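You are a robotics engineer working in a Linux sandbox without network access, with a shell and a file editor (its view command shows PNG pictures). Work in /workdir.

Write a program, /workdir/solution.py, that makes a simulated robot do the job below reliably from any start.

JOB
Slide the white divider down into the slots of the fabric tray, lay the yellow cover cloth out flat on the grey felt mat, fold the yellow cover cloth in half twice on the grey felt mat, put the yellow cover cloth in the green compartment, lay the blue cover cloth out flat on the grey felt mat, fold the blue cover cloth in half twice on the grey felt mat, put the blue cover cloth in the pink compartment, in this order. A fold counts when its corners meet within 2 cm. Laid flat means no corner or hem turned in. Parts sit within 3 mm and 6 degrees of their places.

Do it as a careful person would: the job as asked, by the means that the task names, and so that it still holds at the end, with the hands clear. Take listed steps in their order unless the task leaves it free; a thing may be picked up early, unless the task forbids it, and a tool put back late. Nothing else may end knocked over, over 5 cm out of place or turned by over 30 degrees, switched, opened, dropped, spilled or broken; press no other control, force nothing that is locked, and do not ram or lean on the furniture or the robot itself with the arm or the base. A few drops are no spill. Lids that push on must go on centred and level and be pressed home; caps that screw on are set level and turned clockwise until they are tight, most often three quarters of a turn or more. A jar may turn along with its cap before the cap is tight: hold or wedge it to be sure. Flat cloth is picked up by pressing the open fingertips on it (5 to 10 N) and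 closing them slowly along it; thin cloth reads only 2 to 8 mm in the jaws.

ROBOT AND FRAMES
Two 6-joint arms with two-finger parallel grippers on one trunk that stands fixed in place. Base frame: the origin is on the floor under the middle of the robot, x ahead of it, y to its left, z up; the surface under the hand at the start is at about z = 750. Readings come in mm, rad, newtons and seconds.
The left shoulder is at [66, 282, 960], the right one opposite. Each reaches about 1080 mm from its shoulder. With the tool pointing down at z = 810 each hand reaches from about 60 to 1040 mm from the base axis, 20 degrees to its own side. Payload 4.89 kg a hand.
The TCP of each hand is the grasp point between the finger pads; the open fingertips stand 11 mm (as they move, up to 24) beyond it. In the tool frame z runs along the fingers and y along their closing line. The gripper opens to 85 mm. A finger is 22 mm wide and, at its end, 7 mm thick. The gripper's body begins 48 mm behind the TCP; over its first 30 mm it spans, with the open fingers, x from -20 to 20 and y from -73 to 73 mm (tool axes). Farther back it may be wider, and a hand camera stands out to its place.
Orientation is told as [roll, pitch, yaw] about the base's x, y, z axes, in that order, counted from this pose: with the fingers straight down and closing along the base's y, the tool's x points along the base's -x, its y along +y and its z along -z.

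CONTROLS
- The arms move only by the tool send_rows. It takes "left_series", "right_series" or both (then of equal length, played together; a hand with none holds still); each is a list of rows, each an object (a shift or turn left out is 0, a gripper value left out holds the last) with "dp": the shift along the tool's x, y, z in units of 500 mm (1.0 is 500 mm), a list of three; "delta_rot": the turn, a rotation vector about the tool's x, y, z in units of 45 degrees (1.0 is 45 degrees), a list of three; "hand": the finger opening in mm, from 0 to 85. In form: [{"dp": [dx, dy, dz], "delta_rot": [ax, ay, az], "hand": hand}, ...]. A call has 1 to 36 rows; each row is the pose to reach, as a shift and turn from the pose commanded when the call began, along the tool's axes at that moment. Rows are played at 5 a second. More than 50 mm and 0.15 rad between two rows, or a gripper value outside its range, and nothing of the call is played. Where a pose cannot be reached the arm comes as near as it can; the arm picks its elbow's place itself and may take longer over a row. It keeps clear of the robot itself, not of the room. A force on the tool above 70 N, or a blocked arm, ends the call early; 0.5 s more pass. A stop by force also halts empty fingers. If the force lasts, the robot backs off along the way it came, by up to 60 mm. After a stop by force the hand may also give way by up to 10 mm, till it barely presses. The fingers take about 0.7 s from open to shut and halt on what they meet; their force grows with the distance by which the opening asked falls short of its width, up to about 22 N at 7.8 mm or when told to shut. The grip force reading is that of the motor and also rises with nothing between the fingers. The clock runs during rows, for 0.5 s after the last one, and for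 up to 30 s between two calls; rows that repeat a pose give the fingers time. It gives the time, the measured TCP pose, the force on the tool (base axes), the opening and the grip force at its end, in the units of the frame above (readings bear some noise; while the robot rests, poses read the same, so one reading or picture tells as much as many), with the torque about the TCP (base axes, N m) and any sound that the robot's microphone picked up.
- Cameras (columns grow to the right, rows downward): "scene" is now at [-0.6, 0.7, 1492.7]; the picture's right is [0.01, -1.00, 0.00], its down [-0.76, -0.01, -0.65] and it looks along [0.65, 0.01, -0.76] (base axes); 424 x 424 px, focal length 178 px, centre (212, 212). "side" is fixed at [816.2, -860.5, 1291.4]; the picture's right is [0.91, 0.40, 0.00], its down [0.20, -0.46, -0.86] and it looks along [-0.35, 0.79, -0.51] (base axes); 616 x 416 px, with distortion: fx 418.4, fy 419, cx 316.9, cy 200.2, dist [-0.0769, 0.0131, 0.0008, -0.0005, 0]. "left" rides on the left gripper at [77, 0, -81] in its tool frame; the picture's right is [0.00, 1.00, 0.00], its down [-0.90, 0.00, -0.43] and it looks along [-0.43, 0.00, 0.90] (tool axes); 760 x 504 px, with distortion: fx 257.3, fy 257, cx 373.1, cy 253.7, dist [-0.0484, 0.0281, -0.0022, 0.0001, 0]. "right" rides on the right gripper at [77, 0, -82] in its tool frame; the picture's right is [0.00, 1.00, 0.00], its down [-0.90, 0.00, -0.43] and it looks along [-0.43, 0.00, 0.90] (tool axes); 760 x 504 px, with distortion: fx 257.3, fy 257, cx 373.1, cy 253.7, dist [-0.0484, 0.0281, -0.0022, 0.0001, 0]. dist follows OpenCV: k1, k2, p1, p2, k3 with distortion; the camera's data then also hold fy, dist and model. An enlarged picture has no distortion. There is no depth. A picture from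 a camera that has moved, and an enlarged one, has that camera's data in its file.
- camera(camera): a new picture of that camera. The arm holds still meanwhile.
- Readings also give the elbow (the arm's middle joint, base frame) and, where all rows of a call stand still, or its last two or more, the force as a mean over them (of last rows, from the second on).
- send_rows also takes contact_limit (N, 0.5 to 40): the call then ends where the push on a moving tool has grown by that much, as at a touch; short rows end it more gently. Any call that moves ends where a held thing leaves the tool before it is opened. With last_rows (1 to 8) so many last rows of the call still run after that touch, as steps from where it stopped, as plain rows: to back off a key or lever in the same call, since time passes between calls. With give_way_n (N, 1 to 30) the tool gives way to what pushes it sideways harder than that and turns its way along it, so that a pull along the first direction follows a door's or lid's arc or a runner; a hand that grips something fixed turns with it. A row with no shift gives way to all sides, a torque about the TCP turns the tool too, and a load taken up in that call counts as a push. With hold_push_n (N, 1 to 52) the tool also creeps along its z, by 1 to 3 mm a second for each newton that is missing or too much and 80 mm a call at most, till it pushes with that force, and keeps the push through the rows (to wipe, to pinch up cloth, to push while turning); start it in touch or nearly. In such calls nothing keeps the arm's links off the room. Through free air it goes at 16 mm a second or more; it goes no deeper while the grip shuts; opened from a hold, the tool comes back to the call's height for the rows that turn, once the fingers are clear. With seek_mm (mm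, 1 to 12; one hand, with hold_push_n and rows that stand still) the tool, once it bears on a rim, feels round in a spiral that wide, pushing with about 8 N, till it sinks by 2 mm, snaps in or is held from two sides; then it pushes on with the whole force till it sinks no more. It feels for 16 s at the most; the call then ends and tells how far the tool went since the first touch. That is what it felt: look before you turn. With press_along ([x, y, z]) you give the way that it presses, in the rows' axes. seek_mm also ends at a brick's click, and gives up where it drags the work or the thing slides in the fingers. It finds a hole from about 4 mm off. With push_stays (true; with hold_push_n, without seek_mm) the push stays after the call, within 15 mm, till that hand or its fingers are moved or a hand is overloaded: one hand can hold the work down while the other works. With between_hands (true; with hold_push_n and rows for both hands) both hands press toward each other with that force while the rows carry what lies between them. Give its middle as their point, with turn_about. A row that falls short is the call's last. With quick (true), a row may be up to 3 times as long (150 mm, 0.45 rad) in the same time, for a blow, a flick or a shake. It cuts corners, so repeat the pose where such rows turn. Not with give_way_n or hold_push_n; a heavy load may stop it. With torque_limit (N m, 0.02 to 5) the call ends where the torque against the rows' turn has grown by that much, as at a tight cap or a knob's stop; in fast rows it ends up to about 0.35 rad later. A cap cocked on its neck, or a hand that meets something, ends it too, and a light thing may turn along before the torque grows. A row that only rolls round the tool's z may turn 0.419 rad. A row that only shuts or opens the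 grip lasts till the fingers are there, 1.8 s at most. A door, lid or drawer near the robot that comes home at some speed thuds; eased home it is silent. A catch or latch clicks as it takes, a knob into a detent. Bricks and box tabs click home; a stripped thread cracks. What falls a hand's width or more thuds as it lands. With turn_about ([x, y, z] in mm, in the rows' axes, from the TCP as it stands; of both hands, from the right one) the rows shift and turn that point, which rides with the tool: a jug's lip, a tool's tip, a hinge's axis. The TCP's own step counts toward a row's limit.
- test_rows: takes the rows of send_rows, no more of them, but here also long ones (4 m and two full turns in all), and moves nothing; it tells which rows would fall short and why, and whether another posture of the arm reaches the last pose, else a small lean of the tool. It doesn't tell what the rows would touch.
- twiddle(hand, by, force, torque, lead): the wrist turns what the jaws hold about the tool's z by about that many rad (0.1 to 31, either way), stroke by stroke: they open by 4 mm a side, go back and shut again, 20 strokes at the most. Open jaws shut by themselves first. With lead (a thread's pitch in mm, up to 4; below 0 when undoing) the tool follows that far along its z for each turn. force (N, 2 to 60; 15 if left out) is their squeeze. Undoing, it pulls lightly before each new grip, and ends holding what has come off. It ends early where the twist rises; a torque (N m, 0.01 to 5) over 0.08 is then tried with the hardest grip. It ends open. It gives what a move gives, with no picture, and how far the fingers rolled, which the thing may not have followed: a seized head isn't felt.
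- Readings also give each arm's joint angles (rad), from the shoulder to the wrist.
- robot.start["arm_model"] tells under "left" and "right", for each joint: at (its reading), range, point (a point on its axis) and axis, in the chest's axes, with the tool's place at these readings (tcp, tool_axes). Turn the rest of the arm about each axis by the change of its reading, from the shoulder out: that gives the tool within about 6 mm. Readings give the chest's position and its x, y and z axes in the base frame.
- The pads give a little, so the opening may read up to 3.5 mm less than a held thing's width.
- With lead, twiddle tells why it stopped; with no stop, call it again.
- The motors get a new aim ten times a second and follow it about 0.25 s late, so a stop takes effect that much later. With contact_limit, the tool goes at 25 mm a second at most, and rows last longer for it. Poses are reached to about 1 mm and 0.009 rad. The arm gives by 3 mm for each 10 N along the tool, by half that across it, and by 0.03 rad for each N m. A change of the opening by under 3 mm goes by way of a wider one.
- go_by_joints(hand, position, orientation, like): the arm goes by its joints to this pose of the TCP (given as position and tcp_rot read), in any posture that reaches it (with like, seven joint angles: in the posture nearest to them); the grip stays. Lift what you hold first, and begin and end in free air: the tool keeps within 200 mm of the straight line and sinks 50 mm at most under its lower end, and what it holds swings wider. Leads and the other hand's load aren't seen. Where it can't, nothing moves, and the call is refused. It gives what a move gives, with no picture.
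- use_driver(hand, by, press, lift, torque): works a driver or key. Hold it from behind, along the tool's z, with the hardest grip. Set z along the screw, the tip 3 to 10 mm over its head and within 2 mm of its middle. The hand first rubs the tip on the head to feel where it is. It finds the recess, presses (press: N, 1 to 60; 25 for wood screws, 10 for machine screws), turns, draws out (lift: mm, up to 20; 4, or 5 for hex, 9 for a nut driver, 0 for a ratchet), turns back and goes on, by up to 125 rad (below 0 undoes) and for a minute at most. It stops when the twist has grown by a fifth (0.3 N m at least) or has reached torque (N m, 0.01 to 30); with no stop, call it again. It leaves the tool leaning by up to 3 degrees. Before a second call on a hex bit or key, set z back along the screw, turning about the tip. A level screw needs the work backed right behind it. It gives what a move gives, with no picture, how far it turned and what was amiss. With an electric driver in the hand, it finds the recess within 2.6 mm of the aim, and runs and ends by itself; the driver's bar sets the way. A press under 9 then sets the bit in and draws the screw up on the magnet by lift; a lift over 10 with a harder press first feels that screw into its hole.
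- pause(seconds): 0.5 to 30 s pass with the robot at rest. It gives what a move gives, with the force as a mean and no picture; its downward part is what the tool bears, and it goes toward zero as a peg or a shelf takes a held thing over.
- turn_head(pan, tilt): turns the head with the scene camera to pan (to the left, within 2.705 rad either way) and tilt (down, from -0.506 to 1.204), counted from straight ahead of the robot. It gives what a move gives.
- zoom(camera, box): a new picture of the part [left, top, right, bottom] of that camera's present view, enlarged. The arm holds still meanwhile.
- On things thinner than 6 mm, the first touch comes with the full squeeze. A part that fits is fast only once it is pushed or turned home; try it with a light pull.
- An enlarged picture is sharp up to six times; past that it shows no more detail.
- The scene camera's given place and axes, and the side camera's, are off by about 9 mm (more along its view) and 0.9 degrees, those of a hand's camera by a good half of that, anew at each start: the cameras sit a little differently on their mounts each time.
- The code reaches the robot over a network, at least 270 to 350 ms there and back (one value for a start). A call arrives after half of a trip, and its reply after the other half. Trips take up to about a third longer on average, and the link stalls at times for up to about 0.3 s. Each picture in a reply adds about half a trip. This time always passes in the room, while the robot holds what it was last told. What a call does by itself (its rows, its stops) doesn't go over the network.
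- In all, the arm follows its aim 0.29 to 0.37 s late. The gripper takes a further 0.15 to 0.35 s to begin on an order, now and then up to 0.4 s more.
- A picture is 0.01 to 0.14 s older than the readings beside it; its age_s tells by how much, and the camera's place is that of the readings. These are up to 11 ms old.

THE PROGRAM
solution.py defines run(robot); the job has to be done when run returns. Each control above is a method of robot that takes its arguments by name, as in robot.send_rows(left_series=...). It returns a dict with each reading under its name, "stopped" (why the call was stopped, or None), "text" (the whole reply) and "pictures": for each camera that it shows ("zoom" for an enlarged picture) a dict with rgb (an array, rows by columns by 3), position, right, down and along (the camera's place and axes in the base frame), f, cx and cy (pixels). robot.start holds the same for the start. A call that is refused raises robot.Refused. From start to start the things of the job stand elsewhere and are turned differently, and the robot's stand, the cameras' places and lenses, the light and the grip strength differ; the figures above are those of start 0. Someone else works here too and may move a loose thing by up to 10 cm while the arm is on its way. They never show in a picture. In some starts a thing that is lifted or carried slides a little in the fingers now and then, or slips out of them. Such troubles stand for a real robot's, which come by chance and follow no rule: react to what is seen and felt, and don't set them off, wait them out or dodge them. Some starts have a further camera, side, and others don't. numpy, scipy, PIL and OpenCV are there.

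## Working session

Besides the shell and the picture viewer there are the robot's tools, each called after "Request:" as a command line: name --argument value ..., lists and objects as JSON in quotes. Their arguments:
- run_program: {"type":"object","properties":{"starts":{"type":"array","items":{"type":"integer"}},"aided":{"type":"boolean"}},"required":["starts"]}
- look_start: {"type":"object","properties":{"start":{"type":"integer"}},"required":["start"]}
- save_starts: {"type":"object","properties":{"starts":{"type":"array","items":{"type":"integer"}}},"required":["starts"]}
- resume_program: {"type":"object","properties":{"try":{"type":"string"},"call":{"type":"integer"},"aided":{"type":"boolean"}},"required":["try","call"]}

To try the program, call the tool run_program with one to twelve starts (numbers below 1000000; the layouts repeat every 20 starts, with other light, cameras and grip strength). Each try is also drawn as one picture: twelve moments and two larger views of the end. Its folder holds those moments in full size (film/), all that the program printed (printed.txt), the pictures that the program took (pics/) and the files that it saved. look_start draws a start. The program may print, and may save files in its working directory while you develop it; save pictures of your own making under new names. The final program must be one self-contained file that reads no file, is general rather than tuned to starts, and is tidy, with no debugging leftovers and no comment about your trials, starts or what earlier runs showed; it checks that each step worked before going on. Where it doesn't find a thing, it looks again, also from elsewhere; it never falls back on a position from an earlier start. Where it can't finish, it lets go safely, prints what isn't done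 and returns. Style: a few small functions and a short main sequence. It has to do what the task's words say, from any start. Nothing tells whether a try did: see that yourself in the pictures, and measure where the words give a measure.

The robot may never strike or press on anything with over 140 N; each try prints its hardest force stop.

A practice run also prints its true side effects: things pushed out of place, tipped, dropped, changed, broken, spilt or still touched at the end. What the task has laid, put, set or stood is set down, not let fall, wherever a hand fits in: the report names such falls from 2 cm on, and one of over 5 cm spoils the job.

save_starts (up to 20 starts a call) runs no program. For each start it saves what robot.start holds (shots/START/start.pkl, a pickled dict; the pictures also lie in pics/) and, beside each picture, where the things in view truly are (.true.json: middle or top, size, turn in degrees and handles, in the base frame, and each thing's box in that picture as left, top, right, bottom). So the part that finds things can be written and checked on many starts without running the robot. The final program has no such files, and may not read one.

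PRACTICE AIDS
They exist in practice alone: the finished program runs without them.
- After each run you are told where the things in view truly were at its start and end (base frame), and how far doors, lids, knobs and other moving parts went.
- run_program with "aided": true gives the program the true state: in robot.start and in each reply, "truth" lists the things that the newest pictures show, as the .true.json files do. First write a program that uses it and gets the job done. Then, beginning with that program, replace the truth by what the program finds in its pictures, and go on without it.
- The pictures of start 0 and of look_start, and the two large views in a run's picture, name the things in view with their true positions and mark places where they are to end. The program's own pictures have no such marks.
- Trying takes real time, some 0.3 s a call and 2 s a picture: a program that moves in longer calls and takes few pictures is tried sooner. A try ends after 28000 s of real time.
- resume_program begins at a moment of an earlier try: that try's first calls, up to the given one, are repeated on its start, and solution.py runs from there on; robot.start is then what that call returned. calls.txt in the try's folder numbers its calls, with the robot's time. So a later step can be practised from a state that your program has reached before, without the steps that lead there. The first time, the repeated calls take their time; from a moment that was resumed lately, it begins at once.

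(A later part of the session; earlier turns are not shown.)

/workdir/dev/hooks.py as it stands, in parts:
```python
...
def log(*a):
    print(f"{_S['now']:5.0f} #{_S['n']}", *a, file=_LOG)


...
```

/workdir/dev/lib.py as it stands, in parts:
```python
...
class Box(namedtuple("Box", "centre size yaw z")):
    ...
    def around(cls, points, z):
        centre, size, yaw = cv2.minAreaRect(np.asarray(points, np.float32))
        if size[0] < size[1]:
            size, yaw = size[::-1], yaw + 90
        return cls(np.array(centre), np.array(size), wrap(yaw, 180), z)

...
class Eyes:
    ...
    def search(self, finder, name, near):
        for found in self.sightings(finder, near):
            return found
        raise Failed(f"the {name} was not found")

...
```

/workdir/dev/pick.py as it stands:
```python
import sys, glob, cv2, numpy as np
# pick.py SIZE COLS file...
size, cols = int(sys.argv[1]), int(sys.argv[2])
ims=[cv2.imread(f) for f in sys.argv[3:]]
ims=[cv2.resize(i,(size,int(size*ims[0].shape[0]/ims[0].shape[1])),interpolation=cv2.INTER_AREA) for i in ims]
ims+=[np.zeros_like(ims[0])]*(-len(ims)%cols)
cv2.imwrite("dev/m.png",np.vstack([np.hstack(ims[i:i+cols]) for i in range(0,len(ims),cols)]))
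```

```bash
cd /workdir; for n in 28 30 33; do echo == $n; cut -c1-230 runs/093_start$n/log.txt; done; for n in 24 25 26 27 29 31 32 34 35; do echo == $n; grep "STAND\|OFFSET\|SLID\|HOME\|TRAY" runs/093_start$n/log.txt | head -7 | cut -c1-120; done
```

```text
== 28
   48 #24 TRAY [633.0,-314.9] 0.18 mat [625.2,-14.8] 752.2 true [633.0, -315.0, 770.0]
   55 #28 STAND [728.0,-492.2] -39.1 [90.9,39.6] true [[727.0, -492.0, 779.0], -39.0]
   72 #34 !! stopped in row 14 (right hand): the held thing left the tool; the commanded pose is now the measured one w=0.0,0.1
   72 #34 GIVEUP ^^^^^^^^^^^^^^^^^^^^^^^^^^^^^^^^^^^^^^^^^^^^^^^^^^^^^^ |   File "solution.py", line 201, in move |     return self.play({hand: path + path[-1:] * rest for hand, path in paths.items()}, **options) |            ~~~~
   81 #37 END
== 30
   47 #24 TRAY [632.5,-314.8] 0.18 mat [624.8,-14.7] 752.6 true [633.0, -315.0, 770.0]
   53 #28 STAND [627.7,-497.1] 21.8 [90.0,39.7] true [[629.0, -497.0, 779.0], 21.0]
   70 #33 !! stopped in row 17 (right hand): the held thing left the tool; the commanded pose is now the measured one w=0.0,0.2
   70 #33 GIVEUP ^^^^^^^^^^^^^^^^^^^^^^^^^^^^^^^^^^^^^^^^^^^^^^^^^^^^^^ |   File "solution.py", line 201, in move |     return self.play({hand: path + path[-1:] * rest for hand, path in paths.items()}, **options) |            ~~~~
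   78 #36 END
== 33
   45 #24 TRAY [633.4,-315.5] -0.13 mat [625.0,-15.6] 752.8 true [633.0, -315.0, 770.0]
   51 #28 STAND [579.7,-469.3] 2.5 [88.6,39.7] true [[580.0, -469.0, 779.0], 2.0]
   67 #34 OFFSET [0.0,0.1] w 4.7
  113 #63 SLID False [0.6,3.5,46.2] [0.4, 0.0, -0.5]
  115 #65 OFFSET [-0.0,-1.1] w 5.0
  161 #92 SLID False [-0.5,4.6,45.9] [-0.6, -0.6, -0.3]
  162 #94 OFFSET [-0.0,-3.0] w 5.0
  187 #109 SLID True [2.4,-0.7,14.2] [0.0, -0.3, 1.3]
  194 #113 TRAY [633.7,-321.8] -0.8 mat [625.0,-15.6] 752.8 true [633.0, -321.0, 770.0]
  201 #117 HOME False
  201 #117 GIVEUP Traceback (most recent call last): |   File "solution.py", line 1235, in run |     tray = fit_divider(arms, eyes) |   File "solution.py", line 648, in fit_divider |     raise Failed("the divider did not go down i
  209 #120 END
== 24
   47 #24 TRAY [632.8,-315.0] -0.16 mat [624.5,-15.3] 752.7 true [633.0, -315.0, 770.0]
   54 #28 STAND [535.4,-478.6] -3.3 [88.6,39.6] true [[536.0, -478.0, 779.0], -3.0]
   69 #34 OFFSET [0.0,0.1] w 4.6
   77 #38 SLID True [-0.1,-1.0,0.4] [0.9, -0.1, 0.4]
   84 #42 TRAY [634.2,-315.3] -0.16 mat [624.5,-15.3] 752.7 true [633.0, -315.0, 770.0]
   92 #46 HOME True
  571 #222 TRAY [633.8,-315.2] -0.03 mat [624.5,-15.3] 752.7 true [633.0, -315.0, 770.0]
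== 25
   46 #24 TRAY [631.9,-314.8] -0.03 mat [624.0,-15.0] 752.8 true [633.0, -315.0, 770.0]
   52 #28 STAND [592.1,-465.2] -12.1 [89.0,39.7] true [[593.0, -465.0, 779.0], -12.0]
   68 #34 OFFSET [-0.0,-0.5] w 4.9
   73 #36 SLID True [0.4,-0.4,1.5] [0.0, 0.5, 0.8]
   80 #40 TRAY [631.6,-315.0] -0.08 mat [624.0,-15.0] 752.8 true [633.0, -315.0, 770.0]
   88 #44 HOME True
  426 #170 TRAY [631.6,-314.9] 0.0 mat [624.0,-15.0] 752.8 true [633.0, -315.0, 770.0]
== 26
   46 #24 TRAY [633.4,-315.5] 0.0 mat [625.6,-15.4] 752.1 true [633.0, -315.0, 770.0]
   52 #28 STAND [673.3,-464.1] 16.2 [88.3,39.7] true [[673.0, -464.0, 779.0], 16.0]
   72 #37 OFFSET [-0.0,0.0] w 4.9
   87 #45 SLID True [0.3,2.1,8.6] [-0.2, -0.2, 0.4]
   93 #49 TRAY [633.4,-314.0] 0.07 mat [625.6,-15.4] 752.1 true [633.0, -314.0, 770.0]
  101 #53 HOME True
 1241 #475 TRAY [633.9,-314.2] 0.09 mat [625.6,-15.4] 752.1 true [633.0, -314.0, 770.0]
== 27
   45 #24 TRAY [632.5,-314.8] 0.01 mat [624.4,-14.5] 753.1 true [633.0, -315.0, 770.0]
   52 #28 STAND [619.9,-487.7] 6.3 [89.5,39.7] true [[620.0, -488.0, 779.0], 6.0]
   68 #34 OFFSET [-0.0,0.2] w 4.9
   73 #36 SLID True [0.1,0.4,4.2] [1.1, -0.1, 0.8]
   79 #40 TRAY [632.5,-314.6] 0.06 mat [624.4,-14.5] 753.1 true [633.0, -315.0, 770.0]
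   87 #44 HOME True
== 29
   46 #24 TRAY [633.0,-314.2] 0.25 mat [625.2,-14.2] 753.3 true [633.0, -315.0, 770.0]
   53 #28 STAND [546.2,-489.4] 24.5 [89.9,39.8] true [[547.0, -490.0, 779.0], 24.0]
   71 #34 OFFSET [0.0,-0.0] w 4.8
   76 #36 SLID True [-0.1,0.4,6.0] [0.2, -0.1, 0.2]
   83 #40 TRAY [632.8,-314.3] 0.26 mat [625.2,-14.2] 753.3 true [633.0, -315.0, 770.0]
   91 #44 HOME True
  398 #160 TRAY [632.7,-314.3] 0.26 mat [625.2,-14.2] 753.3 true [633.0, -315.0, 770.0]
== 31
   47 #24 TRAY [633.2,-315.5] 0.21 mat [625.3,-15.1] 752.7 true [633.0, -315.0, 770.0]
   54 #28 STAND [610.3,-517.4] 8.1 [88.6,39.7] true [[610.0, -517.0, 779.0], 8.0]
   71 #34 OFFSET [0.0,-0.5] w 4.8
   78 #37 SLID True [0.8,1.1,1.3] [0.1, 0.3, 0.4]
   84 #41 TRAY [633.4,-314.8] 0.24 mat [625.3,-15.1] 752.7 true [634.0, -314.0, 770.0]
   93 #45 HOME True
== 32
   46 #24 TRAY [632.6,-315.6] 0.28 mat [624.6,-15.9] 752.3 true [633.0, -315.0, 770.0]
   52 #28 STAND [694.5,-489.0] 18.9 [89.2,39.8] true [[695.0, -488.0, 779.0], 18.0]
   71 #35 OFFSET [0.0,-0.6] w 4.7
   77 #38 SLID True [0.7,0.1,1.0] [-0.3, -0.6, 0.2]
   84 #42 TRAY [632.9,-315.7] 0.27 mat [624.6,-15.9] 752.3 true [633.0, -315.0, 770.0]
   92 #46 HOME True
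== 34
   47 #24 TRAY [632.5,-315.6] -0.09 mat [624.3,-15.7] 752.1 true [633.0, -315.0, 770.0]
   54 #28 STAND [641.7,-452.5] 6.2 [88.7,39.8] true [[642.0, -452.0, 779.0], 6.0]
   71 #34 OFFSET [-0.0,-1.6] w 4.7
   78 #37 SLID True [0.6,0.1,1.3] [0.6, -0.4, 1.2]
   84 #41 TRAY [632.4,-315.6] -0.04 mat [624.3,-15.7] 752.1 true [633.0, -315.0, 770.0]
   93 #45 HOME True
== 35
   47 #24 TRAY [633.7,-315.6] -0.2 mat [625.6,-15.3] 752.2 true [633.0, -315.0, 770.0]
   53 #28 STAND [591.7,-502.8] -22.2 [88.6,39.5] true [[591.0, -502.0, 779.0], -22.0]
   69 #34 OFFSET [-0.0,-0.0] w 4.8
   78 #39 SLID True [0.1,-1.0,0.6] [0.2, 1.7, 1.0]
   84 #43 TRAY [634.0,-315.5] -0.29 mat [625.6,-15.3] 752.2 true [634.0, -315.0, 770.0]
   93 #47 HOME True
  547 #211 TRAY [634.1,-315.4] -0.24 mat [625.6,-15.3] 752.2 true [634.0, -315.0, 770.0]
```

```bash
cd /workdir && cat > dev/brief.py <<'EOF'
import sys, re, glob
for d in sorted(glob.glob(f'runs/{sys.argv[1]}_start*')):
    if len(sys.argv)>2 and d.split('start')[1] not in sys.argv[2:]: continue
    out=[]
    for l in open(d+'/log.txt'):
        m=re.search(r'SEEN v(\d+) (\w+) after (\w*) A=([\d.]+)(.*)',l)
        if m:
            v,c,st,A,rest=m.groups(); A=int(float(A)*100+.5)
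            if st=='start': out.append(f'\n  {l[:5].strip()}s {c[0]} v{v}:{A}')
            elif st in('draw','spread','iron'):
                sh=re.search(r'sh\[([\d,]+)\]',rest)
                out.append(f'{st[0]}{A}'+(f"/{max(map(int,sh.group(1).split(',')))}" if sh and A>88 else ''))
            else:
                g=re.search(r'GAPS (\S+)|SPREAD (\d+) flat(\d+)',rest); a=re.search(r'around(\S+) short(\S+)',rest)
                out.append(f'{st}(v{v} {a.group(1)+a.group(2) if a else A} {g.group(0).replace("SPREAD ","S").replace("GAPS ","G") if g else ""})')
        elif 'MISHAP' in l: out.append('!'+l.split('MISHAP')[1].split(' w ')[0].strip().replace('a pinch did not take','miss').replace('a grip was lost','lost')[:38]+'!')
        elif 'FLAT' in l: out.append('FLAT')
    print(d[9:],' '.join(out))
EOF
python3 dev/brief.py 093
```

```text
start24 
  99s y v1:26 d36 s54 s80 s86 i91/3 i94/5 i95/4 s90/14 i94/10 i99/6 FLAT fold1(v12 [286,144][4,7,0,0] G[7,24]) fold2(v14 [150,149][4,15,9,6] S34 flat32) fold2(v15 [154,150][5,11,10,7] S33 flat33) stow(v16 [173,156][13,2,28,21] S40 flat37) 
  620s b v17:32 d40 s80 i82 s85 i89/12 i85 s94/2 i100/3 FLAT fold1(v26 [281,143][4,3,1,0] G[7,14]) fold2(v28 [147,145][5,4,5,4] S36 flat22) fold2(v29 [146,145][5,4,5,4] S16 flat13) stow(v30 [142,140][3,2,9,3] S32 flat19)
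start25 
  95s y v1:26 d39 s64 s70 s91/12 i99/4 FLAT fold1(v7 [282,143][5,6,0,0] G[4,11]) fold2(v9 [151,151][3,7,6,9] S32 flat32) fold2(v10 [151,151][7,5,8,2] S33 flat33) stow(v11 [149,141][4,1,27,2] S37 flat37) 
  478s b v12:33 d45 d54 s76 s94/11 i98/7 i98/3 FLAT fold1(v19 [286,152][10,9,1,0] G[10,31]) fold2(v21 [161,149][9,8,15,3] S51 flat51) fold2(v22 [159,151][15,3,8,8] S56 flat56) !fold_again the second fold came out as! 
  836s b v23:27 d30 s33 s55 s58 s59 s63 d37 s72 s91/5 i94/5 i97/9 i94/15
start26 
  108s y v1:26 d43 s62 s67 s81 i80 s88 i92/17 i93/23 i98/18 i99/17 s87 i94/19 i98/18 i99/19 i97/19 s88 i96/18 i97/21 i97/21 i99/19 s93/19 i96/19 i99/12 i99/9 i98/9 s99/11 i100/10 i100/9 i100/6 FLAT fold1(v31 [284,142][5,1,0,0] G[5,19]) fold2(v33 [143,142][3,3,4,0] S37 flat35) fold2(v34 [143,141][2,3,4,1] S39 flat38) stow(v35 [139,138][1,6,1,2] S37 flat37) 
  1292s b v36:33 d47
start27 
  94s y v1:26 d35 s25 d44 s45 s63 s72 s73 s72 s74 d40 d36 s33 s45 d48 s72 s72 s91/21 i94/11 i97/5 i97/6 s97/8 i98/7 i98/11 i99/7 i99/6 FLAT fold1(v27 [282,143][3,5,2,1] G[5,14]) fold2(v29 [150,144][2,5,2,4] S66 flat65) fold2(v30 [155,143][2,6,7,4] S78 flat77) !fold_again the second fold came out as! 
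  1190s y v31:26 d34 s43 s46
start28 
start29 
  98s y v1:26 d42 s57 s88 i95/8 i99/6 FLAT fold1(v7 [281,143][5,2,1,0] G[4,7]) fold2(v9 [143,142][3,2,2,1] S15 flat12) fold2(v10 [141,141][3,2,2,1] S14 flat12) stow(v11 [137,137][4,2,10,3] S26 flat17) 
  444s b v12:33 d45 s65 s96/7 FLAT fold1(v16 [282,142][1,3,2,0] G[5,11]) fold2(v18 [150,143][3,1,3,4] S25 flat21) fold2(v19 [149,143][4,1,3,4] S22 flat22) stow(v20 [155,153][11,24,2,44] S121 flat121)
start30 
start31 
  100s y v1:26 d42 s62 s81 i96/14 i98/14 i98/15 i99/15 s91/19 i99/15 i98/18 i98/16 i98/16 s92/16 i99/17 i98/16 i99/16 i99/16 s87 i96/6 s92/18 i98/18 i99/16 i99/17 i99/17 s92/17 i98/17 i99/17 i98/16 i99/16 s86 i99/16 i99/16 i98/18 i98/17 s91/18 i99/17 i99/16
start32 
  99s y v1:26 d49 s67 s83 i89/23 i87 s85 i87 !spread miss! s85 !spread miss! s78 d36 s63 s68 s76 s83 i91/22 i98/16 i99/13 i100/14 !spread miss! s92/15 i99/11 i99/10 i99/12 i100/9 s92/16 i97/14 i98/8 i96/16 s91/18 i98/8 i96/14 i98/10 i96/15 s87 i97/6 FLAT
start33 
start34 
  100s y v1:21 d45 s64 s63 s67 s80 i83 s83 i82 s73 s79 d47 s74 s73 s72 s71 d38 s66 !spread miss! s63 s63 s67 d43 s58 s65 s67 s68 d41 s66 s67 s68 s68
start35 
  100s y v1:26 d49 s65 s90/13 i97/10 i96/10 i97/9 i97/8 !spread miss! s91/4 i97/7 FLAT fold1(v11 [281,143][3,11,0,1] G[6,8]) fold2(v13 [146,145][5,4,7,7] S33 flat22) fold2(v14 [150,146][5,5,3,7] S23 flat23) stow(v15 [144,138][1,6,4,33] S36 flat35) 
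  599s b v16:33 d46 s56 s72 s79 s80 i80 s80 i80 d48 s74 s89/21 i98/17 i99/18 i98/15 i100/17 s84 i92/18 i94/12
```

```bash
cd /workdir && R=runs/093_start; python3 dev/pick.py 300 5 ${R}24/v1{1,2,3,5,6}.jpg ${R}25/v{06,07,08,10,11}.jpg ${R}26/v3{0,1,2,4,5}.jpg ${R}27/v{26,27,28,29,30}.jpg ${R}29/v{15,16,17,19,20}.jpg; for n in 24 25 26 27 29 35; do echo == $n; grep "fold1\|fold2\|stow\|EXCESS\|PAT\|LAID" ${R}$n/log.txt | grep -v RESULT | sed 's/box\[[0-9,]*\] //; s/ | open [0-9.]*//; s/around.*dent/dent/' | cut -c7-170; done
```

```text
== 24
#179 PINCH fold1 l[723,23]y3o40 w3.0 g8 r[475,12]y3o40 w2.7 g7
#186 SEEN v12 yellow after fold1 A=0.51 dent-5 top 772 GAPS [7,24]
#201 PINCH fold2 r[754,-108]y-45o62 w3.1 g21
#203 EXCESS [36.7,35.8]
#205 EXCESS [12.4,9.6]
#207 EXCESS [4.0,0.6]
#209 EXCESS [1.4,-1.0]
#209 LAID w 2.6 2.7
#214 SEEN v14 yellow after fold2 A=0.27 dent-14 top 788 SPREAD 34 flat32 [[-8,-4,30],[6,16,6],[-8,-13,8],[10,0,19]]
#217 PAT z 1.6 [-2.0, 1.4, 7.6]
#220 SEEN v15 yellow after fold2 A=0.27 dent-12 top 787 SPREAD 33 flat33 [[-15,-1,19],[8,15,5],[-5,-15,6],[13,0,17]]
#229 PINCH stow r[490,-4]y-43o64 w4.5 g14
#237 SEEN v16 yellow after stow A=0.24 dent-31 top 791 SPREAD 40 flat37 [[-5,7,17],[-11,-6,12],[-8,-11,25],[23,9,27]]
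#345 PINCH fold1 l[773,-3]y-1o40 w2.9 g7 r[522,1]y-1o40 w2.7 g7
#352 SEEN v26 blue after fold1 A=0.51 dent-5 top 769 GAPS [7,14]
#366 PINCH fold2 r[754,-108]y-45o62 w3.5 g21
#368 EXCESS [22.2,28.3]
#370 EXCESS [2.2,0.2]
#372 EXCESS [2.9,2.8]
#374 EXCESS [1.3,1.9]
#374 LAID w 3.6 3.5
#379 SEEN v28 blue after fold2 A=0.26 dent-4 top 787 SPREAD 36 flat22 [[12,-7,37],[-10,1,16],[0,5,7],[-2,0,5]]
#382 PAT z 3.5 [-1.8, 0.1, 7.7]
#385 SEEN v29 blue after fold2 A=0.26 dent-4 top 780 SPREAD 16 flat13 [[4,0,15],[-9,0,5],[4,2,7],[1,-2,5]]
#394 PINCH stow r[496,-5]y-43o64 w3.9 g21
#401 SEEN v30 blue after stow A=0.24 dent-8 top 784 SPREAD 32 flat19 [[5,7,34],[-7,5,24],[0,-2,19],[3,-11,8]]
== 25
#123 PINCH fold1 l[744,-6]y4o40 w2.3 g15 r[496,-23]y4o40 w2.6 g18
#130 SEEN v7 yellow after fold1 A=0.51 dent-5 top 773 GAPS [4,11]
#146 PINCH fold2 r[754,-108]y-45o62 w1.5 g44
#148 EXCESS [29.2,37.5]
#150 EXCESS [2.1,9.4]
#152 EXCESS [-1.5,5.9]
#154 EXCESS [-1.2,5.0]
#156 EXCESS [-1.4,3.4]
#157 LAID w 2.2 0.6
#162 SEEN v9 yellow after fold2 A=0.27 dent-8 top 785 SPREAD 32 flat32 [[17,-9,11],[-9,9,5],[-11,6,5],[2,-6,16]]
#165 PAT z 2.5 [-1.2, 1.1, 6.8]
#168 SEEN v10 yellow after fold2 A=0.27 dent-7 top 784 SPREAD 33 flat33 [[18,-9,9],[-8,10,5],[-10,6,5],[0,-6,12]]
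#177 PINCH stow r[508,-2]y-44o64 w3.1 g45
#185 SEEN v11 yellow after stow A=0.23 dent-26 top 791 SPREAD 37 flat37 [[20,-6,15],[-16,2,22],[-14,6,8],[10,-2,30]]
#273 PINCH fold1 l[747,24]y2o40 w2.3 g12 r[498,16]y2o40 w2.3 g18
#280 SEEN v19 blue after fold1 A=0.53 dent-9 top 769 GAPS [10,31]
#295 PINCH fold2 r[755,-109]y-46o62 w3.3 g7
#297 EXCESS [27.8,20.1]
#299 EXCESS [9.2,6.7]
#301 EXCESS [8.1,-5.9]
#303 EXCESS [3.2,-4.9]
#303 LAID w 2.8 3.1
#308 SEEN v21 blue after fold2 A=0.27 dent-15 top 808 SPREAD 51 flat51 [[16,24,5],[-14,-17,5],[8,-7,22],[-10,1,29]]
#311 PAT z 1.2 [0.9, -1.6, 6.9]
#314 SEEN v22 blue after fold2 A=0.27 dent-13 top 808 SPREAD 56 flat56 [[18,27,5],[-14,-19,5],[6,-9,21],[-10,1,30]]
== 26
#430 PINCH fold1 l[760,-2]y2o40 w2.7 g6 r[511,-12]y2o40 w2.4 g20
#437 SEEN v31 yellow after fold1 A=0.51 dent-4 top 766 GAPS [5,19]
#452 PINCH fold2 r[755,-108]y-45o62 w3.7 g9
#454 EXCESS [35.5,41.9]
#456 EXCESS [12.0,15.2]
#458 EXCESS [3.6,2.7]
#460 EXCESS [3.3,1.2]
#462 EXCESS [1.2,-1.7]
#462 LAID w 1.6 3.3
#467 SEEN v33 yellow after fold2 A=0.25 dent-4 top 776 SPREAD 37 flat35 [[-12,0,25],[22,-4,12],[-12,6,16],[0,-2,12]]
#470 PAT z 3.0 [-1.0, 1.6, 7.1]
#473 SEEN v34 yellow after fold2 A=0.25 dent-3 top 775 SPREAD 39 flat38 [[-15,2,15],[23,-4,11],[-11,6,12],[3,-4,10]]
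#482 PINCH stow r[500,-10]y-41o64 w6.0 g4
#490 SEEN v35 yellow after stow A=0.22 dent-8 top 789 SPREAD 37 flat37 [[-8,8,31],[22,-8,19],[-12,6,23],[-3,-6,18]]
== 27
#395 PINCH fold1 l[745,-31]y5o40 w2.4 g8 r[496,-51]y5o40 w2.7 g4
#402 SEEN v27 yellow after fold1 A=0.51 dent-4 top 772 GAPS [5,14]
#416 PINCH fold2 r[754,-109]y-45o62 w2.5 g38
#418 EXCESS [20.9,23.0]
#420 EXCESS [5.4,3.0]
#422 EXCESS [2.6,0.0]
#424 EXCESS [0.7,-1.0]
#424 LAID w 2.0 2.5
#429 SEEN v29 yellow after fold2 A=0.25 dent-5 top 800 SPREAD 66 flat65 [[-19,-1,43],[-13,12,23],[-15,-3,19],[46,-7,32]]
#432 PAT z 2.7 [-2.0, 1.1, 8.2]
#435 SEEN v30 yellow after fold2 A=0.26 dent-8 top 800 SPREAD 78 flat77 [[-27,1,18],[-10,8,12],[-12,1,9],[49,-11,32]]
== 29
#120 PINCH fold1 l[722,-46]y-6o40 w2.6 g4 r[475,-20]y-6o40 w2.8 g6
#127 SEEN v7 yellow after fold1 A=0.50 dent-3 top 767 GAPS [4,7]
#141 PINCH fold2 r[755,-105]y-45o62 w3.5 g28
#143 EXCESS [36.2,28.7]
#145 EXCESS [9.0,5.4]
#147 EXCESS [1.4,1.6]
#147 LAID w 1.7 2.7
#152 SEEN v9 yellow after fold2 A=0.25 dent-3 top 773 SPREAD 15 flat12 [[6,2,19],[0,-7,19],[-4,4,10],[-4,0,8]]
#155 PAT z 3.7 [-1.3, 1.1, 7.9]
#158 SEEN v10 yellow after fold2 A=0.25 dent-3 top 773 SPREAD 14 flat12 [[7,3,14],[0,-7,16],[-4,4,9],[-3,1,7]]
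#166 PINCH stow r[507,-9]y-41o64 w5.1 g21
#174 SEEN v11 yellow after stow A=0.21 dent-9 top 795 SPREAD 26 flat17 [[4,0,26],[3,-2,32],[-1,10,16],[-6,-6,8]]
#225 PINCH fold1 l[757,-7]y-1o40 w3.0 g8 r[510,-1]y-1o40 w2.9 g4
#232 SEEN v16 blue after fold1 A=0.50 dent-5 top 769 GAPS [5,11]
#246 PINCH fold2 r[757,-107]y-45o62 w2.4 g28
#248 EXCESS [31.5,33.8]
#250 EXCESS [6.2,3.8]
#252 EXCESS [1.3,4.5]
#254 EXCESS [-1.3,1.9]
#254 LAID w 3.3 2.4
#259 SEEN v18 blue after fold2 A=0.26 dent-3 top 780 SPREAD 25 flat21 [[-2,-10,18],[-12,2,18],[9,6,5],[6,2,5]]
#262 PAT z 3.3 [-1.2, 1.4, 8.9]
#265 SEEN v19 blue after fold2 A=0.26 dent-3 top 781 SPREAD 22 flat22 [[-4,-10,11],[-12,3,9],[10,5,6],[7,1,5]]
#273 PINCH stow r[494,0]y-44o64 w3.1 g28
#280 SEEN v20 blue after stow A=0.22 dent-36 top 804 SPREAD 121 flat121 [[-21,22,24],[-31,12,15],[-21,18,20],[72,-51,14]]
== 35
#168 PINCH fold1 l[715,-29]y-1o40 w2.9 g9 r[468,-23]y-1o40 w2.3 g15
#175 SEEN v11 yellow after fold1 A=0.51 dent-8 top 769 GAPS [6,8]
#190 PINCH fold2 r[755,-110]y-45o62 w3.5 g12
#192 EXCESS [36.0,27.8]
#194 EXCESS [12.2,4.7]
#196 EXCESS [4.1,0.2]
#198 EXCESS [1.7,-1.6]
#198 LAID w 3.0 3.5
#203 SEEN v13 yellow after fold2 A=0.26 dent-10 top 784 SPREAD 33 flat22 [[-6,3,25],[2,-7,6],[-7,-4,5],[11,9,29]]
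#206 PAT z 3.5 [-0.8, 1.8, 8.7]
#209 SEEN v14 yellow after fold2 A=0.27 dent-8 top 783 SPREAD 23 flat23 [[-9,6,11],[6,-10,7],[-6,-6,8],[8,12,13]]
#218 PINCH stow r[501,-1]y-45o64 w6.9 g7
#226 SEEN v15 yellow after stow A=0.21 dent-24 top 790 SPREAD 36 flat35 [[-12,11,22],[10,-16,17],[2,-4,22],[0,10,19]]
```

View /workdir/dev/m.png

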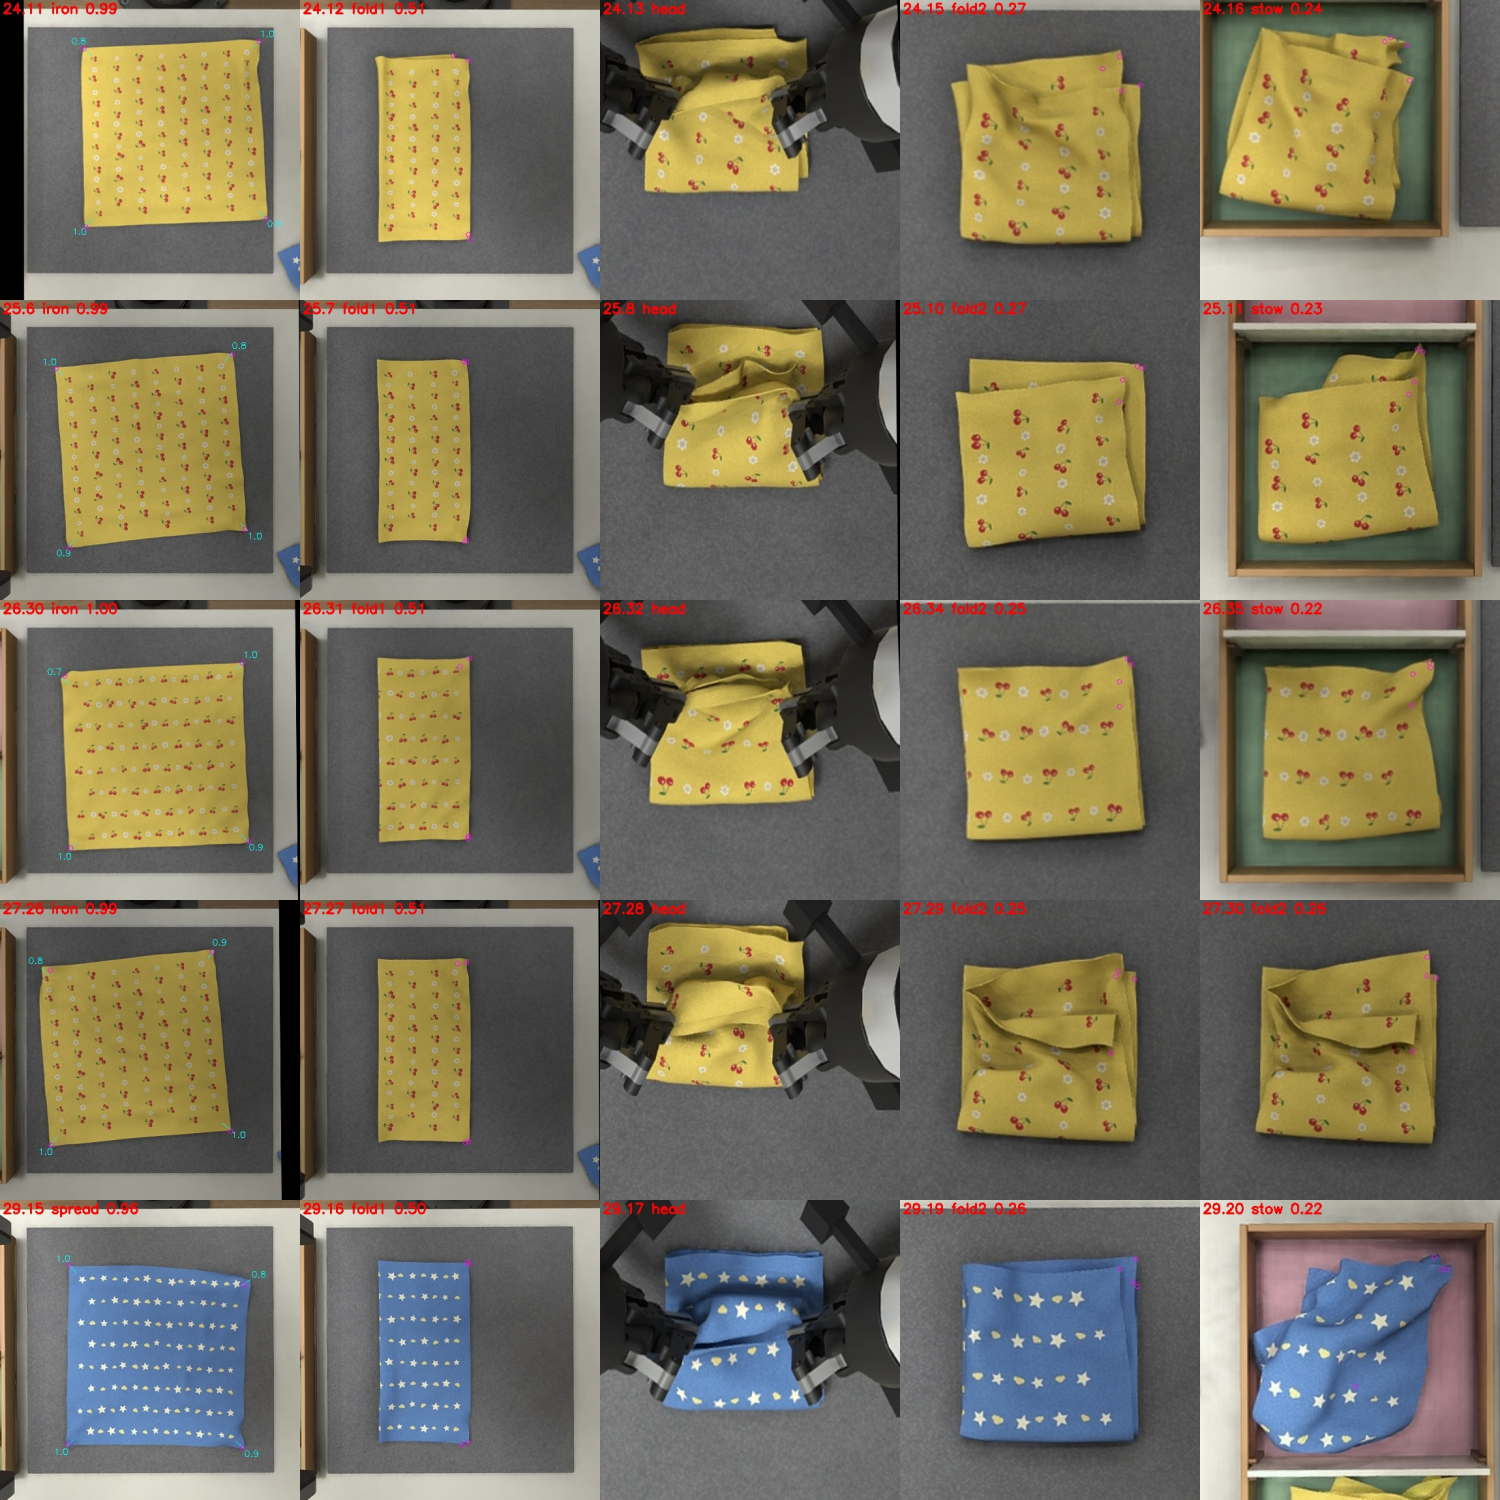

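```bash
cd /workdir && ls dev old old/* | tr '\n' ' '; echo; ls runs | sed 's/_start.*//' | uniq -c | awk '{printf "%s:%s ", $2,$1}'; echo; for d in $(ls -d runs/* | awk -F_ '!s[$1]++'); do f=$d/solution.py; [ -f $f ] && echo "$(basename $d) $(grep -o '^def [a-z_0-9]*' $f | cut -c5- | grep -i 'fold\|flip\|drape\|turn\|two\|half\|halve\|second\|scoop\|stack\|slide\|again' | tr '\n' ' ')"; done | uniq -f1 | cut -c1-200
```

```text
dev: all.py all_left.png all_right.png brief.py build.sh corners.py d1.py data.py e4.py e5.py e6.py e7.py e8.py exp.py exp2.py exp3.py f1.py f2.py f3.py g1.py g2.py g3.py g4.py g5.py g6.py g7.py grips.py h0.py h1.py h2.py h3.py h4.py hooks.py ik.py ik2.py last.sh lib.py lib0.py lib3.py logs.sh m.png m1.png m2.py mock.py mont.py p.py pick.py reach.py restore.py sheet.py st.py st2.py strips.py t.sh t_cal.py t_col.py t_off.py t_tray.py u1.py  old: src_1706 src_1910 src_2155 src_2235 src_a  old/src_1706: 10_base.py 20_vision.py 30_divider.py 40_cloth.py 50_fold.py 60_main.py  old/src_1910: 10_base.py 20_vision.py 30_divider.py 40_cloth.py 50_fold.py 60_main.py  old/src_2155: 10_base.py 20_vision.py 30_divider.py 40_cloth.py 50_fold.py 60_main.py  old/src_2235: 10_base.py 20_vision.py 30_divider.py 40_cloth.py 50_fold.py 60_main.py  old/src_a: 10_base.py 20_vision.py 40_cloth.py 
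002:1 003:1 004:4 005:12 006:6 007:12 008:1 009:1 010:2 011:2 012:1 013:1 014:12 015:1 016:12 017:1 018:1 019:1 020:1 021:1 022:1 023:1 024:1 025:1 026:1 027:1 028:1 029:1 030:1 031:1 032:2 033:2 034:12 035:12 036:1 037:1 038:1 039:1 040:1 041:1 042:1 043:1 044:1 045:1 046:1 047:1 048:1 049:1 050:1 051:1 052:1 053:1 054:1 055:1 056:1 057:1 058:1 059:12 060:1 061:1 062:1 063:1 064:1 065:1 066:1 067:1 068:1 069:1 070:1 071:1 072:1 073:1 074:1 075:1 076:1 077:1 078:1 079:1 080:1 081:1 082:1 083:1 084:1 085:1 086:1 087:1 088:1 089:1 090:1 091:1 092:12 093:12 
002_start0 
006_start11 turn_between 
010_start0 turn_between turned 
032_start0 slide_in fold_once fold_again 
035_start0 slide_in unfold fold_once fold_again 
047_start2 slide_in unfold drape fold_once fold_again 
060_start2 slide_in unfold drape fold_once fold_again half_state 
069_start2 slide_in unfold drape fold_once turn_over fold_again half_state 
085_start10 slide_in unfold drape fold_once lower_half_shifts turn_over fold_again half_state 
090_start10 slide_in unfold drape fold_once turn_over fold_again half_state 
092_start12 slide_in unfold drape fold_once turn_over fold_again 
```

```bash
cd /workdir && sed -n '/^def drape/,/^def stow/p' old/src_1910/50_fold.py | head -90; head -c 1500 dev/g5.py; echo ......; head -c 1500 dev/g7.py; for r in 032 033 035 04{0,1,2,3,4,5,6,7,8,9} 05{0,1,2,3,4,5,6,7,8,9}; do for d in runs/${r}_*; do grep -H "SPREAD" $d/log.txt 2>/dev/null | sed 's/runs.//; s/.log.txt.*SEEN//; s/A=.*SPREAD/SPREAD/' | cut -c1-60; done; done | head -60
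```

```text
def drape(arms, mat, starts, line, way, thinnest=0.0, tilt=0.0):
    """Lifts the cloth by its middle line so that the halves hang together, and lays it down so."""
    if not pinch(arms, starts) or arms.opening("left") < thinnest:
        put_back(arms, starts)
        return False
    span = fingertips(starts["left"])[:2] - fingertips(starts["right"])[:2]
    middle, turn = mat.centre + 95 * way, aim(wrap(bearing(line) - bearing(span)))
    ends = {hand: (middle + OUTWARD[hand] * (np.linalg.norm(span) - 2) / 2 * line, pose.angles + turn)
            for hand, pose in starts.items()}
    trail(arms, ends, mat.z, way, HALF_SIDE - starts["left"].grip / 2 - 3, tilt)
    return True


def is_rectangle(outline, size, mat):
    """Whether the outline is a rectangle of about that size on the mat, with no layer far astray."""
    box = fit_box(outline, mat.z)
    excess = np.sort(Box.around(outline, mat.z).size) - np.sort(size)
    return (excess.min() > -12 and excess.max() < 14 and shortfalls(outline, box).max() < 13
            and mat.outside(outline).max() < 0)


def fold_once(arms, eyes, colour, outline):
    """Halves the cloth along a line that runs away from the robot; its open edge comes to the left."""
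    mat = eyes.mat
    quad = quad_of(outline)
    near, *_, far = sorted((quad + np.roll(quad, 1, 0)) / 2, key=lambda middle: middle[0])
    line = unit(far - near)
    middle = (near + far) / 2 + UNDERLAP / 2 * across(line)
    starts = {hand: tips_at(edge_point(outline, middle, OUTWARD[hand] * line) - 13 * OUTWARD[hand] * line,
                            mat.z + 4, aim(bearing(line)), FIRST_OPENING) for hand in HANDS}
    drape(arms, mat, starts, heading(0), heading(-90))
    outline = find_cloth(eyes, colour, mat.centre)
    return outline if is_rectangle(outline, (CLOTH_SIDE, HALF_SIDE), mat) else None


def fold_again(arms, eyes, colour, outline):
    """Halves the halved cloth crosswise; the left hand has to take both layers of the open edge."""
    mat = eyes.mat
    for opening in (SECOND_OPENING, 72.0, 80.0):
        box = fit_box(outline, mat.z).facing(90)
        line = box.axes[0]
        starts = {hand: tips_at(edge_point(outline, box.centre, OUTWARD[hand] * line) - depth * OUTWARD[hand] * line,
                                mat.z + 6, aim(box.yaw - 90 - 90 * OUTWARD[hand], FOLD_LEAN), opening)
                  for hand, depth in zip(HANDS, (12, 13))}
        folded = drape(arms, mat, starts, heading(90), heading(180), TWO_LAYERS, FOLD_TILT)
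        outline = find_cloth(eyes, colour, mat.centre)
        if folded:
            return outline if is_rectangle(outline, (HALF_SIDE, HALF_SIDE), mat) else None
        if not is_rectangle(outline, (CLOTH_SIDE, HALF_SIDE), mat):
            break
    return None


def stow(arms, eyes, colour, outline, floor):

def _held(ok, arms, poses, *a, **k):
    if _S["step"] == "fold2":
        snap(arms, "left", [253, 170, 493, 370], "pinched")
        tc = np.array(truth(_S["colour"])["own_corners"]); tip = arms.pose("left").pos
        log("SLIP", rnd(tc - [tip[0], tip[1], 750]))
wrapped("pinch", _held)
wrapped("fold_once", lambda o, arms, eyes, colour, *a: (_S.update(colour=colour), log("HALF", rnd(np.array(truth(colour)["own_corners"]) - [625, 0, 750]))))
......

def squeeze(arms, hands, widths, force, shift=None):
    base = dict(arms.commanded)
    arms.play({h: [base[h]._replace(grip=w) for w in widths] for h in hands}, hold_push_n=force)

def settle(arms, hands):
    arms.play({h: [arms.commanded[h]] * 7 for h in hands}, hold_push_n=FORCE)
    h = hands[0]
    log("PRESS", h, rnd(arms.pose(h).angles, 1), rnd(arms.readings[h + '_contact_force'], 1), rnd(tool_axes(arms.commanded[h].angles).T @ np.array(arms.readings[h + "_torque"]), 2))

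def report(arms, colour, tc0, tag):
    arms.robot.zoom(camera="left", box=[100, 30, 660, 400])
    tc = np.array(truth(colour)["own_corners"]); tip = arms.pose("left").pos
    log("SLIP", tag, "x", rnd(np.abs(tc[:, 0] - tip[0])), "y", rnd(tc[:, 1] - tc0[:, 1]), "w", arms.opening("left"), arms.readings["left_grasp_force"], arms.opening("right"))

@guarded
def run(robot):
    globals().update(PARAMS[run_no() - BASE])
    k = start_no(); arms = Arms(robot); eyes = restored_eyes(arms, f"035_start{k}"); mat = eyes.mat
    colour = ["yellow", "blue"][k % 2]
    d = pickle.load(open(STATE[k], "rb")); outline, tc0 = d["o"], d["tc"]; _S["step"] = "fold2"
    box = fit_box(outline, mat.z).facing(90); line = box.axes[0]
    starts = {hand: tips_at(edge_point(outline, box.centre, OUTWARD[hand] * line) - depth * OUTWARD[hand] * line,
                            mat.z + 6, aim(box.yaw - 90 - 90 * OUTWARD[hand], lean), OPEN)
              for hand, depth, lean in zip(HANDS, (DEPTH, 13), (LEAN, -6))}
    arms.mov035_start0 v10 yellow after fold2 SPREAD 60 flat59 [[-9,4,5]
035_start0 v11 yellow after stow SPREAD 125 flat124 [[-12,16
035_start4 v8 yellow after fold2 SPREAD 37 flat37 [[-5,16,15
035_start4 v9 yellow after stow SPREAD 18 flat16 [[-6,7,21],
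040_start2 v3 yellow after fold2 SPREAD 39 flat39 [[-9,4,23]
041_start2 v3 yellow after fold2 SPREAD 176 flat176 [[-52,13
042_start2 v7 yellow after fold2 SPREAD 27 flat26 [[-3,-2,24
043_start11 v7 blue after fold2 SPREAD 25 flat25 [[6,6,5],[6
044_start2 v2 yellow after fold2 SPREAD 66 flat66 [[-3,38,7]
044_start2 v3 yellow after fold2 SPREAD 64 flat64 [[-4,34,8]
045_start11 v2 blue after fold2 SPREAD 279 flat279 [[1,-140,
045_start11 v3 blue after fold2 SPREAD 274 flat274 [[5,-139,
046_start4 v2 yellow after fold2 SPREAD 143 flat143 [[50,59,
046_start4 v3 yellow after fold2 SPREAD 131 flat131 [[42,48,
047_start2 v2 yellow after fold2 SPREAD 24 flat24 [[-2,1,24]
047_start2 v4 yellow after fold2 SPREAD 30 flat13 [[0,6,38],
048_start2 v8 yellow after fold2 SPREAD 27 flat27 [[-3,3,21]
048_start2 v10 yellow after fold2 SPREAD 27 flat27 [[-3,4,18
048_start2 v12 yellow after fold2 SPREAD 27 flat27 [[-4,4,18
049_start2 v7 yellow after fold2 SPREAD 37 flat36 [[1,3,20],
057_start2 v1 yellow after fold2 SPREAD 40 flat38 [[-10,-2,2
057_start2 v2 yellow after fold2 SPREAD 36 flat35 [[-9,-2,23
057_start2 v3 yellow after fold2 SPREAD 32 flat31 [[-7,0,23]
058_start2 v3 yellow after fold2 SPREAD 29 flat27 [[-7,6,5],
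059_start0 v16 yellow after fold2 SPREAD 93 flat93 [[-14,28,
059_start10 v8 yellow after fold2 SPREAD 29 flat28 [[-4,4,13
059_start11 v8 blue after fold2 SPREAD 32 flat32 [[10,-4,6],
059_start2 v13 yellow after fold2 SPREAD 53 flat53 [[24,-24,
059_start6 v8 yellow after fold2 SPREAD 103 flat102 [[6,33,8
059_start9 v9 blue after fold2 SPREAD 32 flat29 [[12,4,5],[-
```

```bash
cd /workdir && R=runs/093_start; python3 dev/pick.py 250 6 ${R}31/v{04,05,06,09,10,19}.jpg ${R}26/v{08,09,12,13,22,23}.jpg ${R}34/v{03,04,05,13,14,15}.jpg ${R}34/v{18,20,21,24,25,26}.jpg ${R}27/v{06,07,08,09,10,11}.jpg ${R}35/v{20,21,22,27,28,29}.jpg; grep "FOLD_LEAN *=\|FOLD_LEAN.*= " old/src_1910/50_fold.py; grep SEEN ${R}31/log.txt | sed -n '4,12p' | cut -c7-150
```

```text
FOLD_LEAN = -6.0
#90 SEEN v4 yellow after spread A=0.81 sh[7,6,3,7] [245,242,245,264] | open 0.82 top 783 err[18,13,4,7] z[9,1,1,1]
#100 SEEN v5 yellow after iron A=0.96 sh[1,14,1,3] [278,276,270,267] | open 0.98 top 768 err[1,25,1,2] z[1,1,1,1]
#112 SEEN v6 yellow after iron A=0.98 sh[14,2,2,0] [272,273,276,277] | open 0.99 top 763 err[27,0,0,2] z[1,1,1,1]
#124 SEEN v7 yellow after iron A=0.98 sh[1,15,0,2] [277,273,271,276] | open 1.0 top 763 err[2,28,3,1] z[1,1,1,1]
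#136 SEEN v8 yellow after iron A=0.99 sh[2,0,15,1] [277,276,273,275] | open 1.0 top 763 err[1,2,25,2] z[1,1,1,1]
#150 SEEN v9 yellow after spread A=0.91 sh[4,3,19,1] [270,254,257,277] | open 0.93 top 778 err[4,18,30,2] z[1,11,1,1]
#160 SEEN v10 yellow after iron A=0.99 sh[1,1,15,2] [277,278,276,274] | open 1.0 top 763 err[1,1,29,2] z[1,4,1,1]
#172 SEEN v11 yellow after iron A=0.98 sh[1,1,18,1] [273,277,277,276] | open 0.99 top 764 err[1,1,31,2] z[1,4,1,1]
#184 SEEN v12 yellow after iron A=0.98 sh[2,1,16,1] [276,278,274,273] | open 0.99 top 763 err[1,0,30,2] z[1,6,1,1]
```

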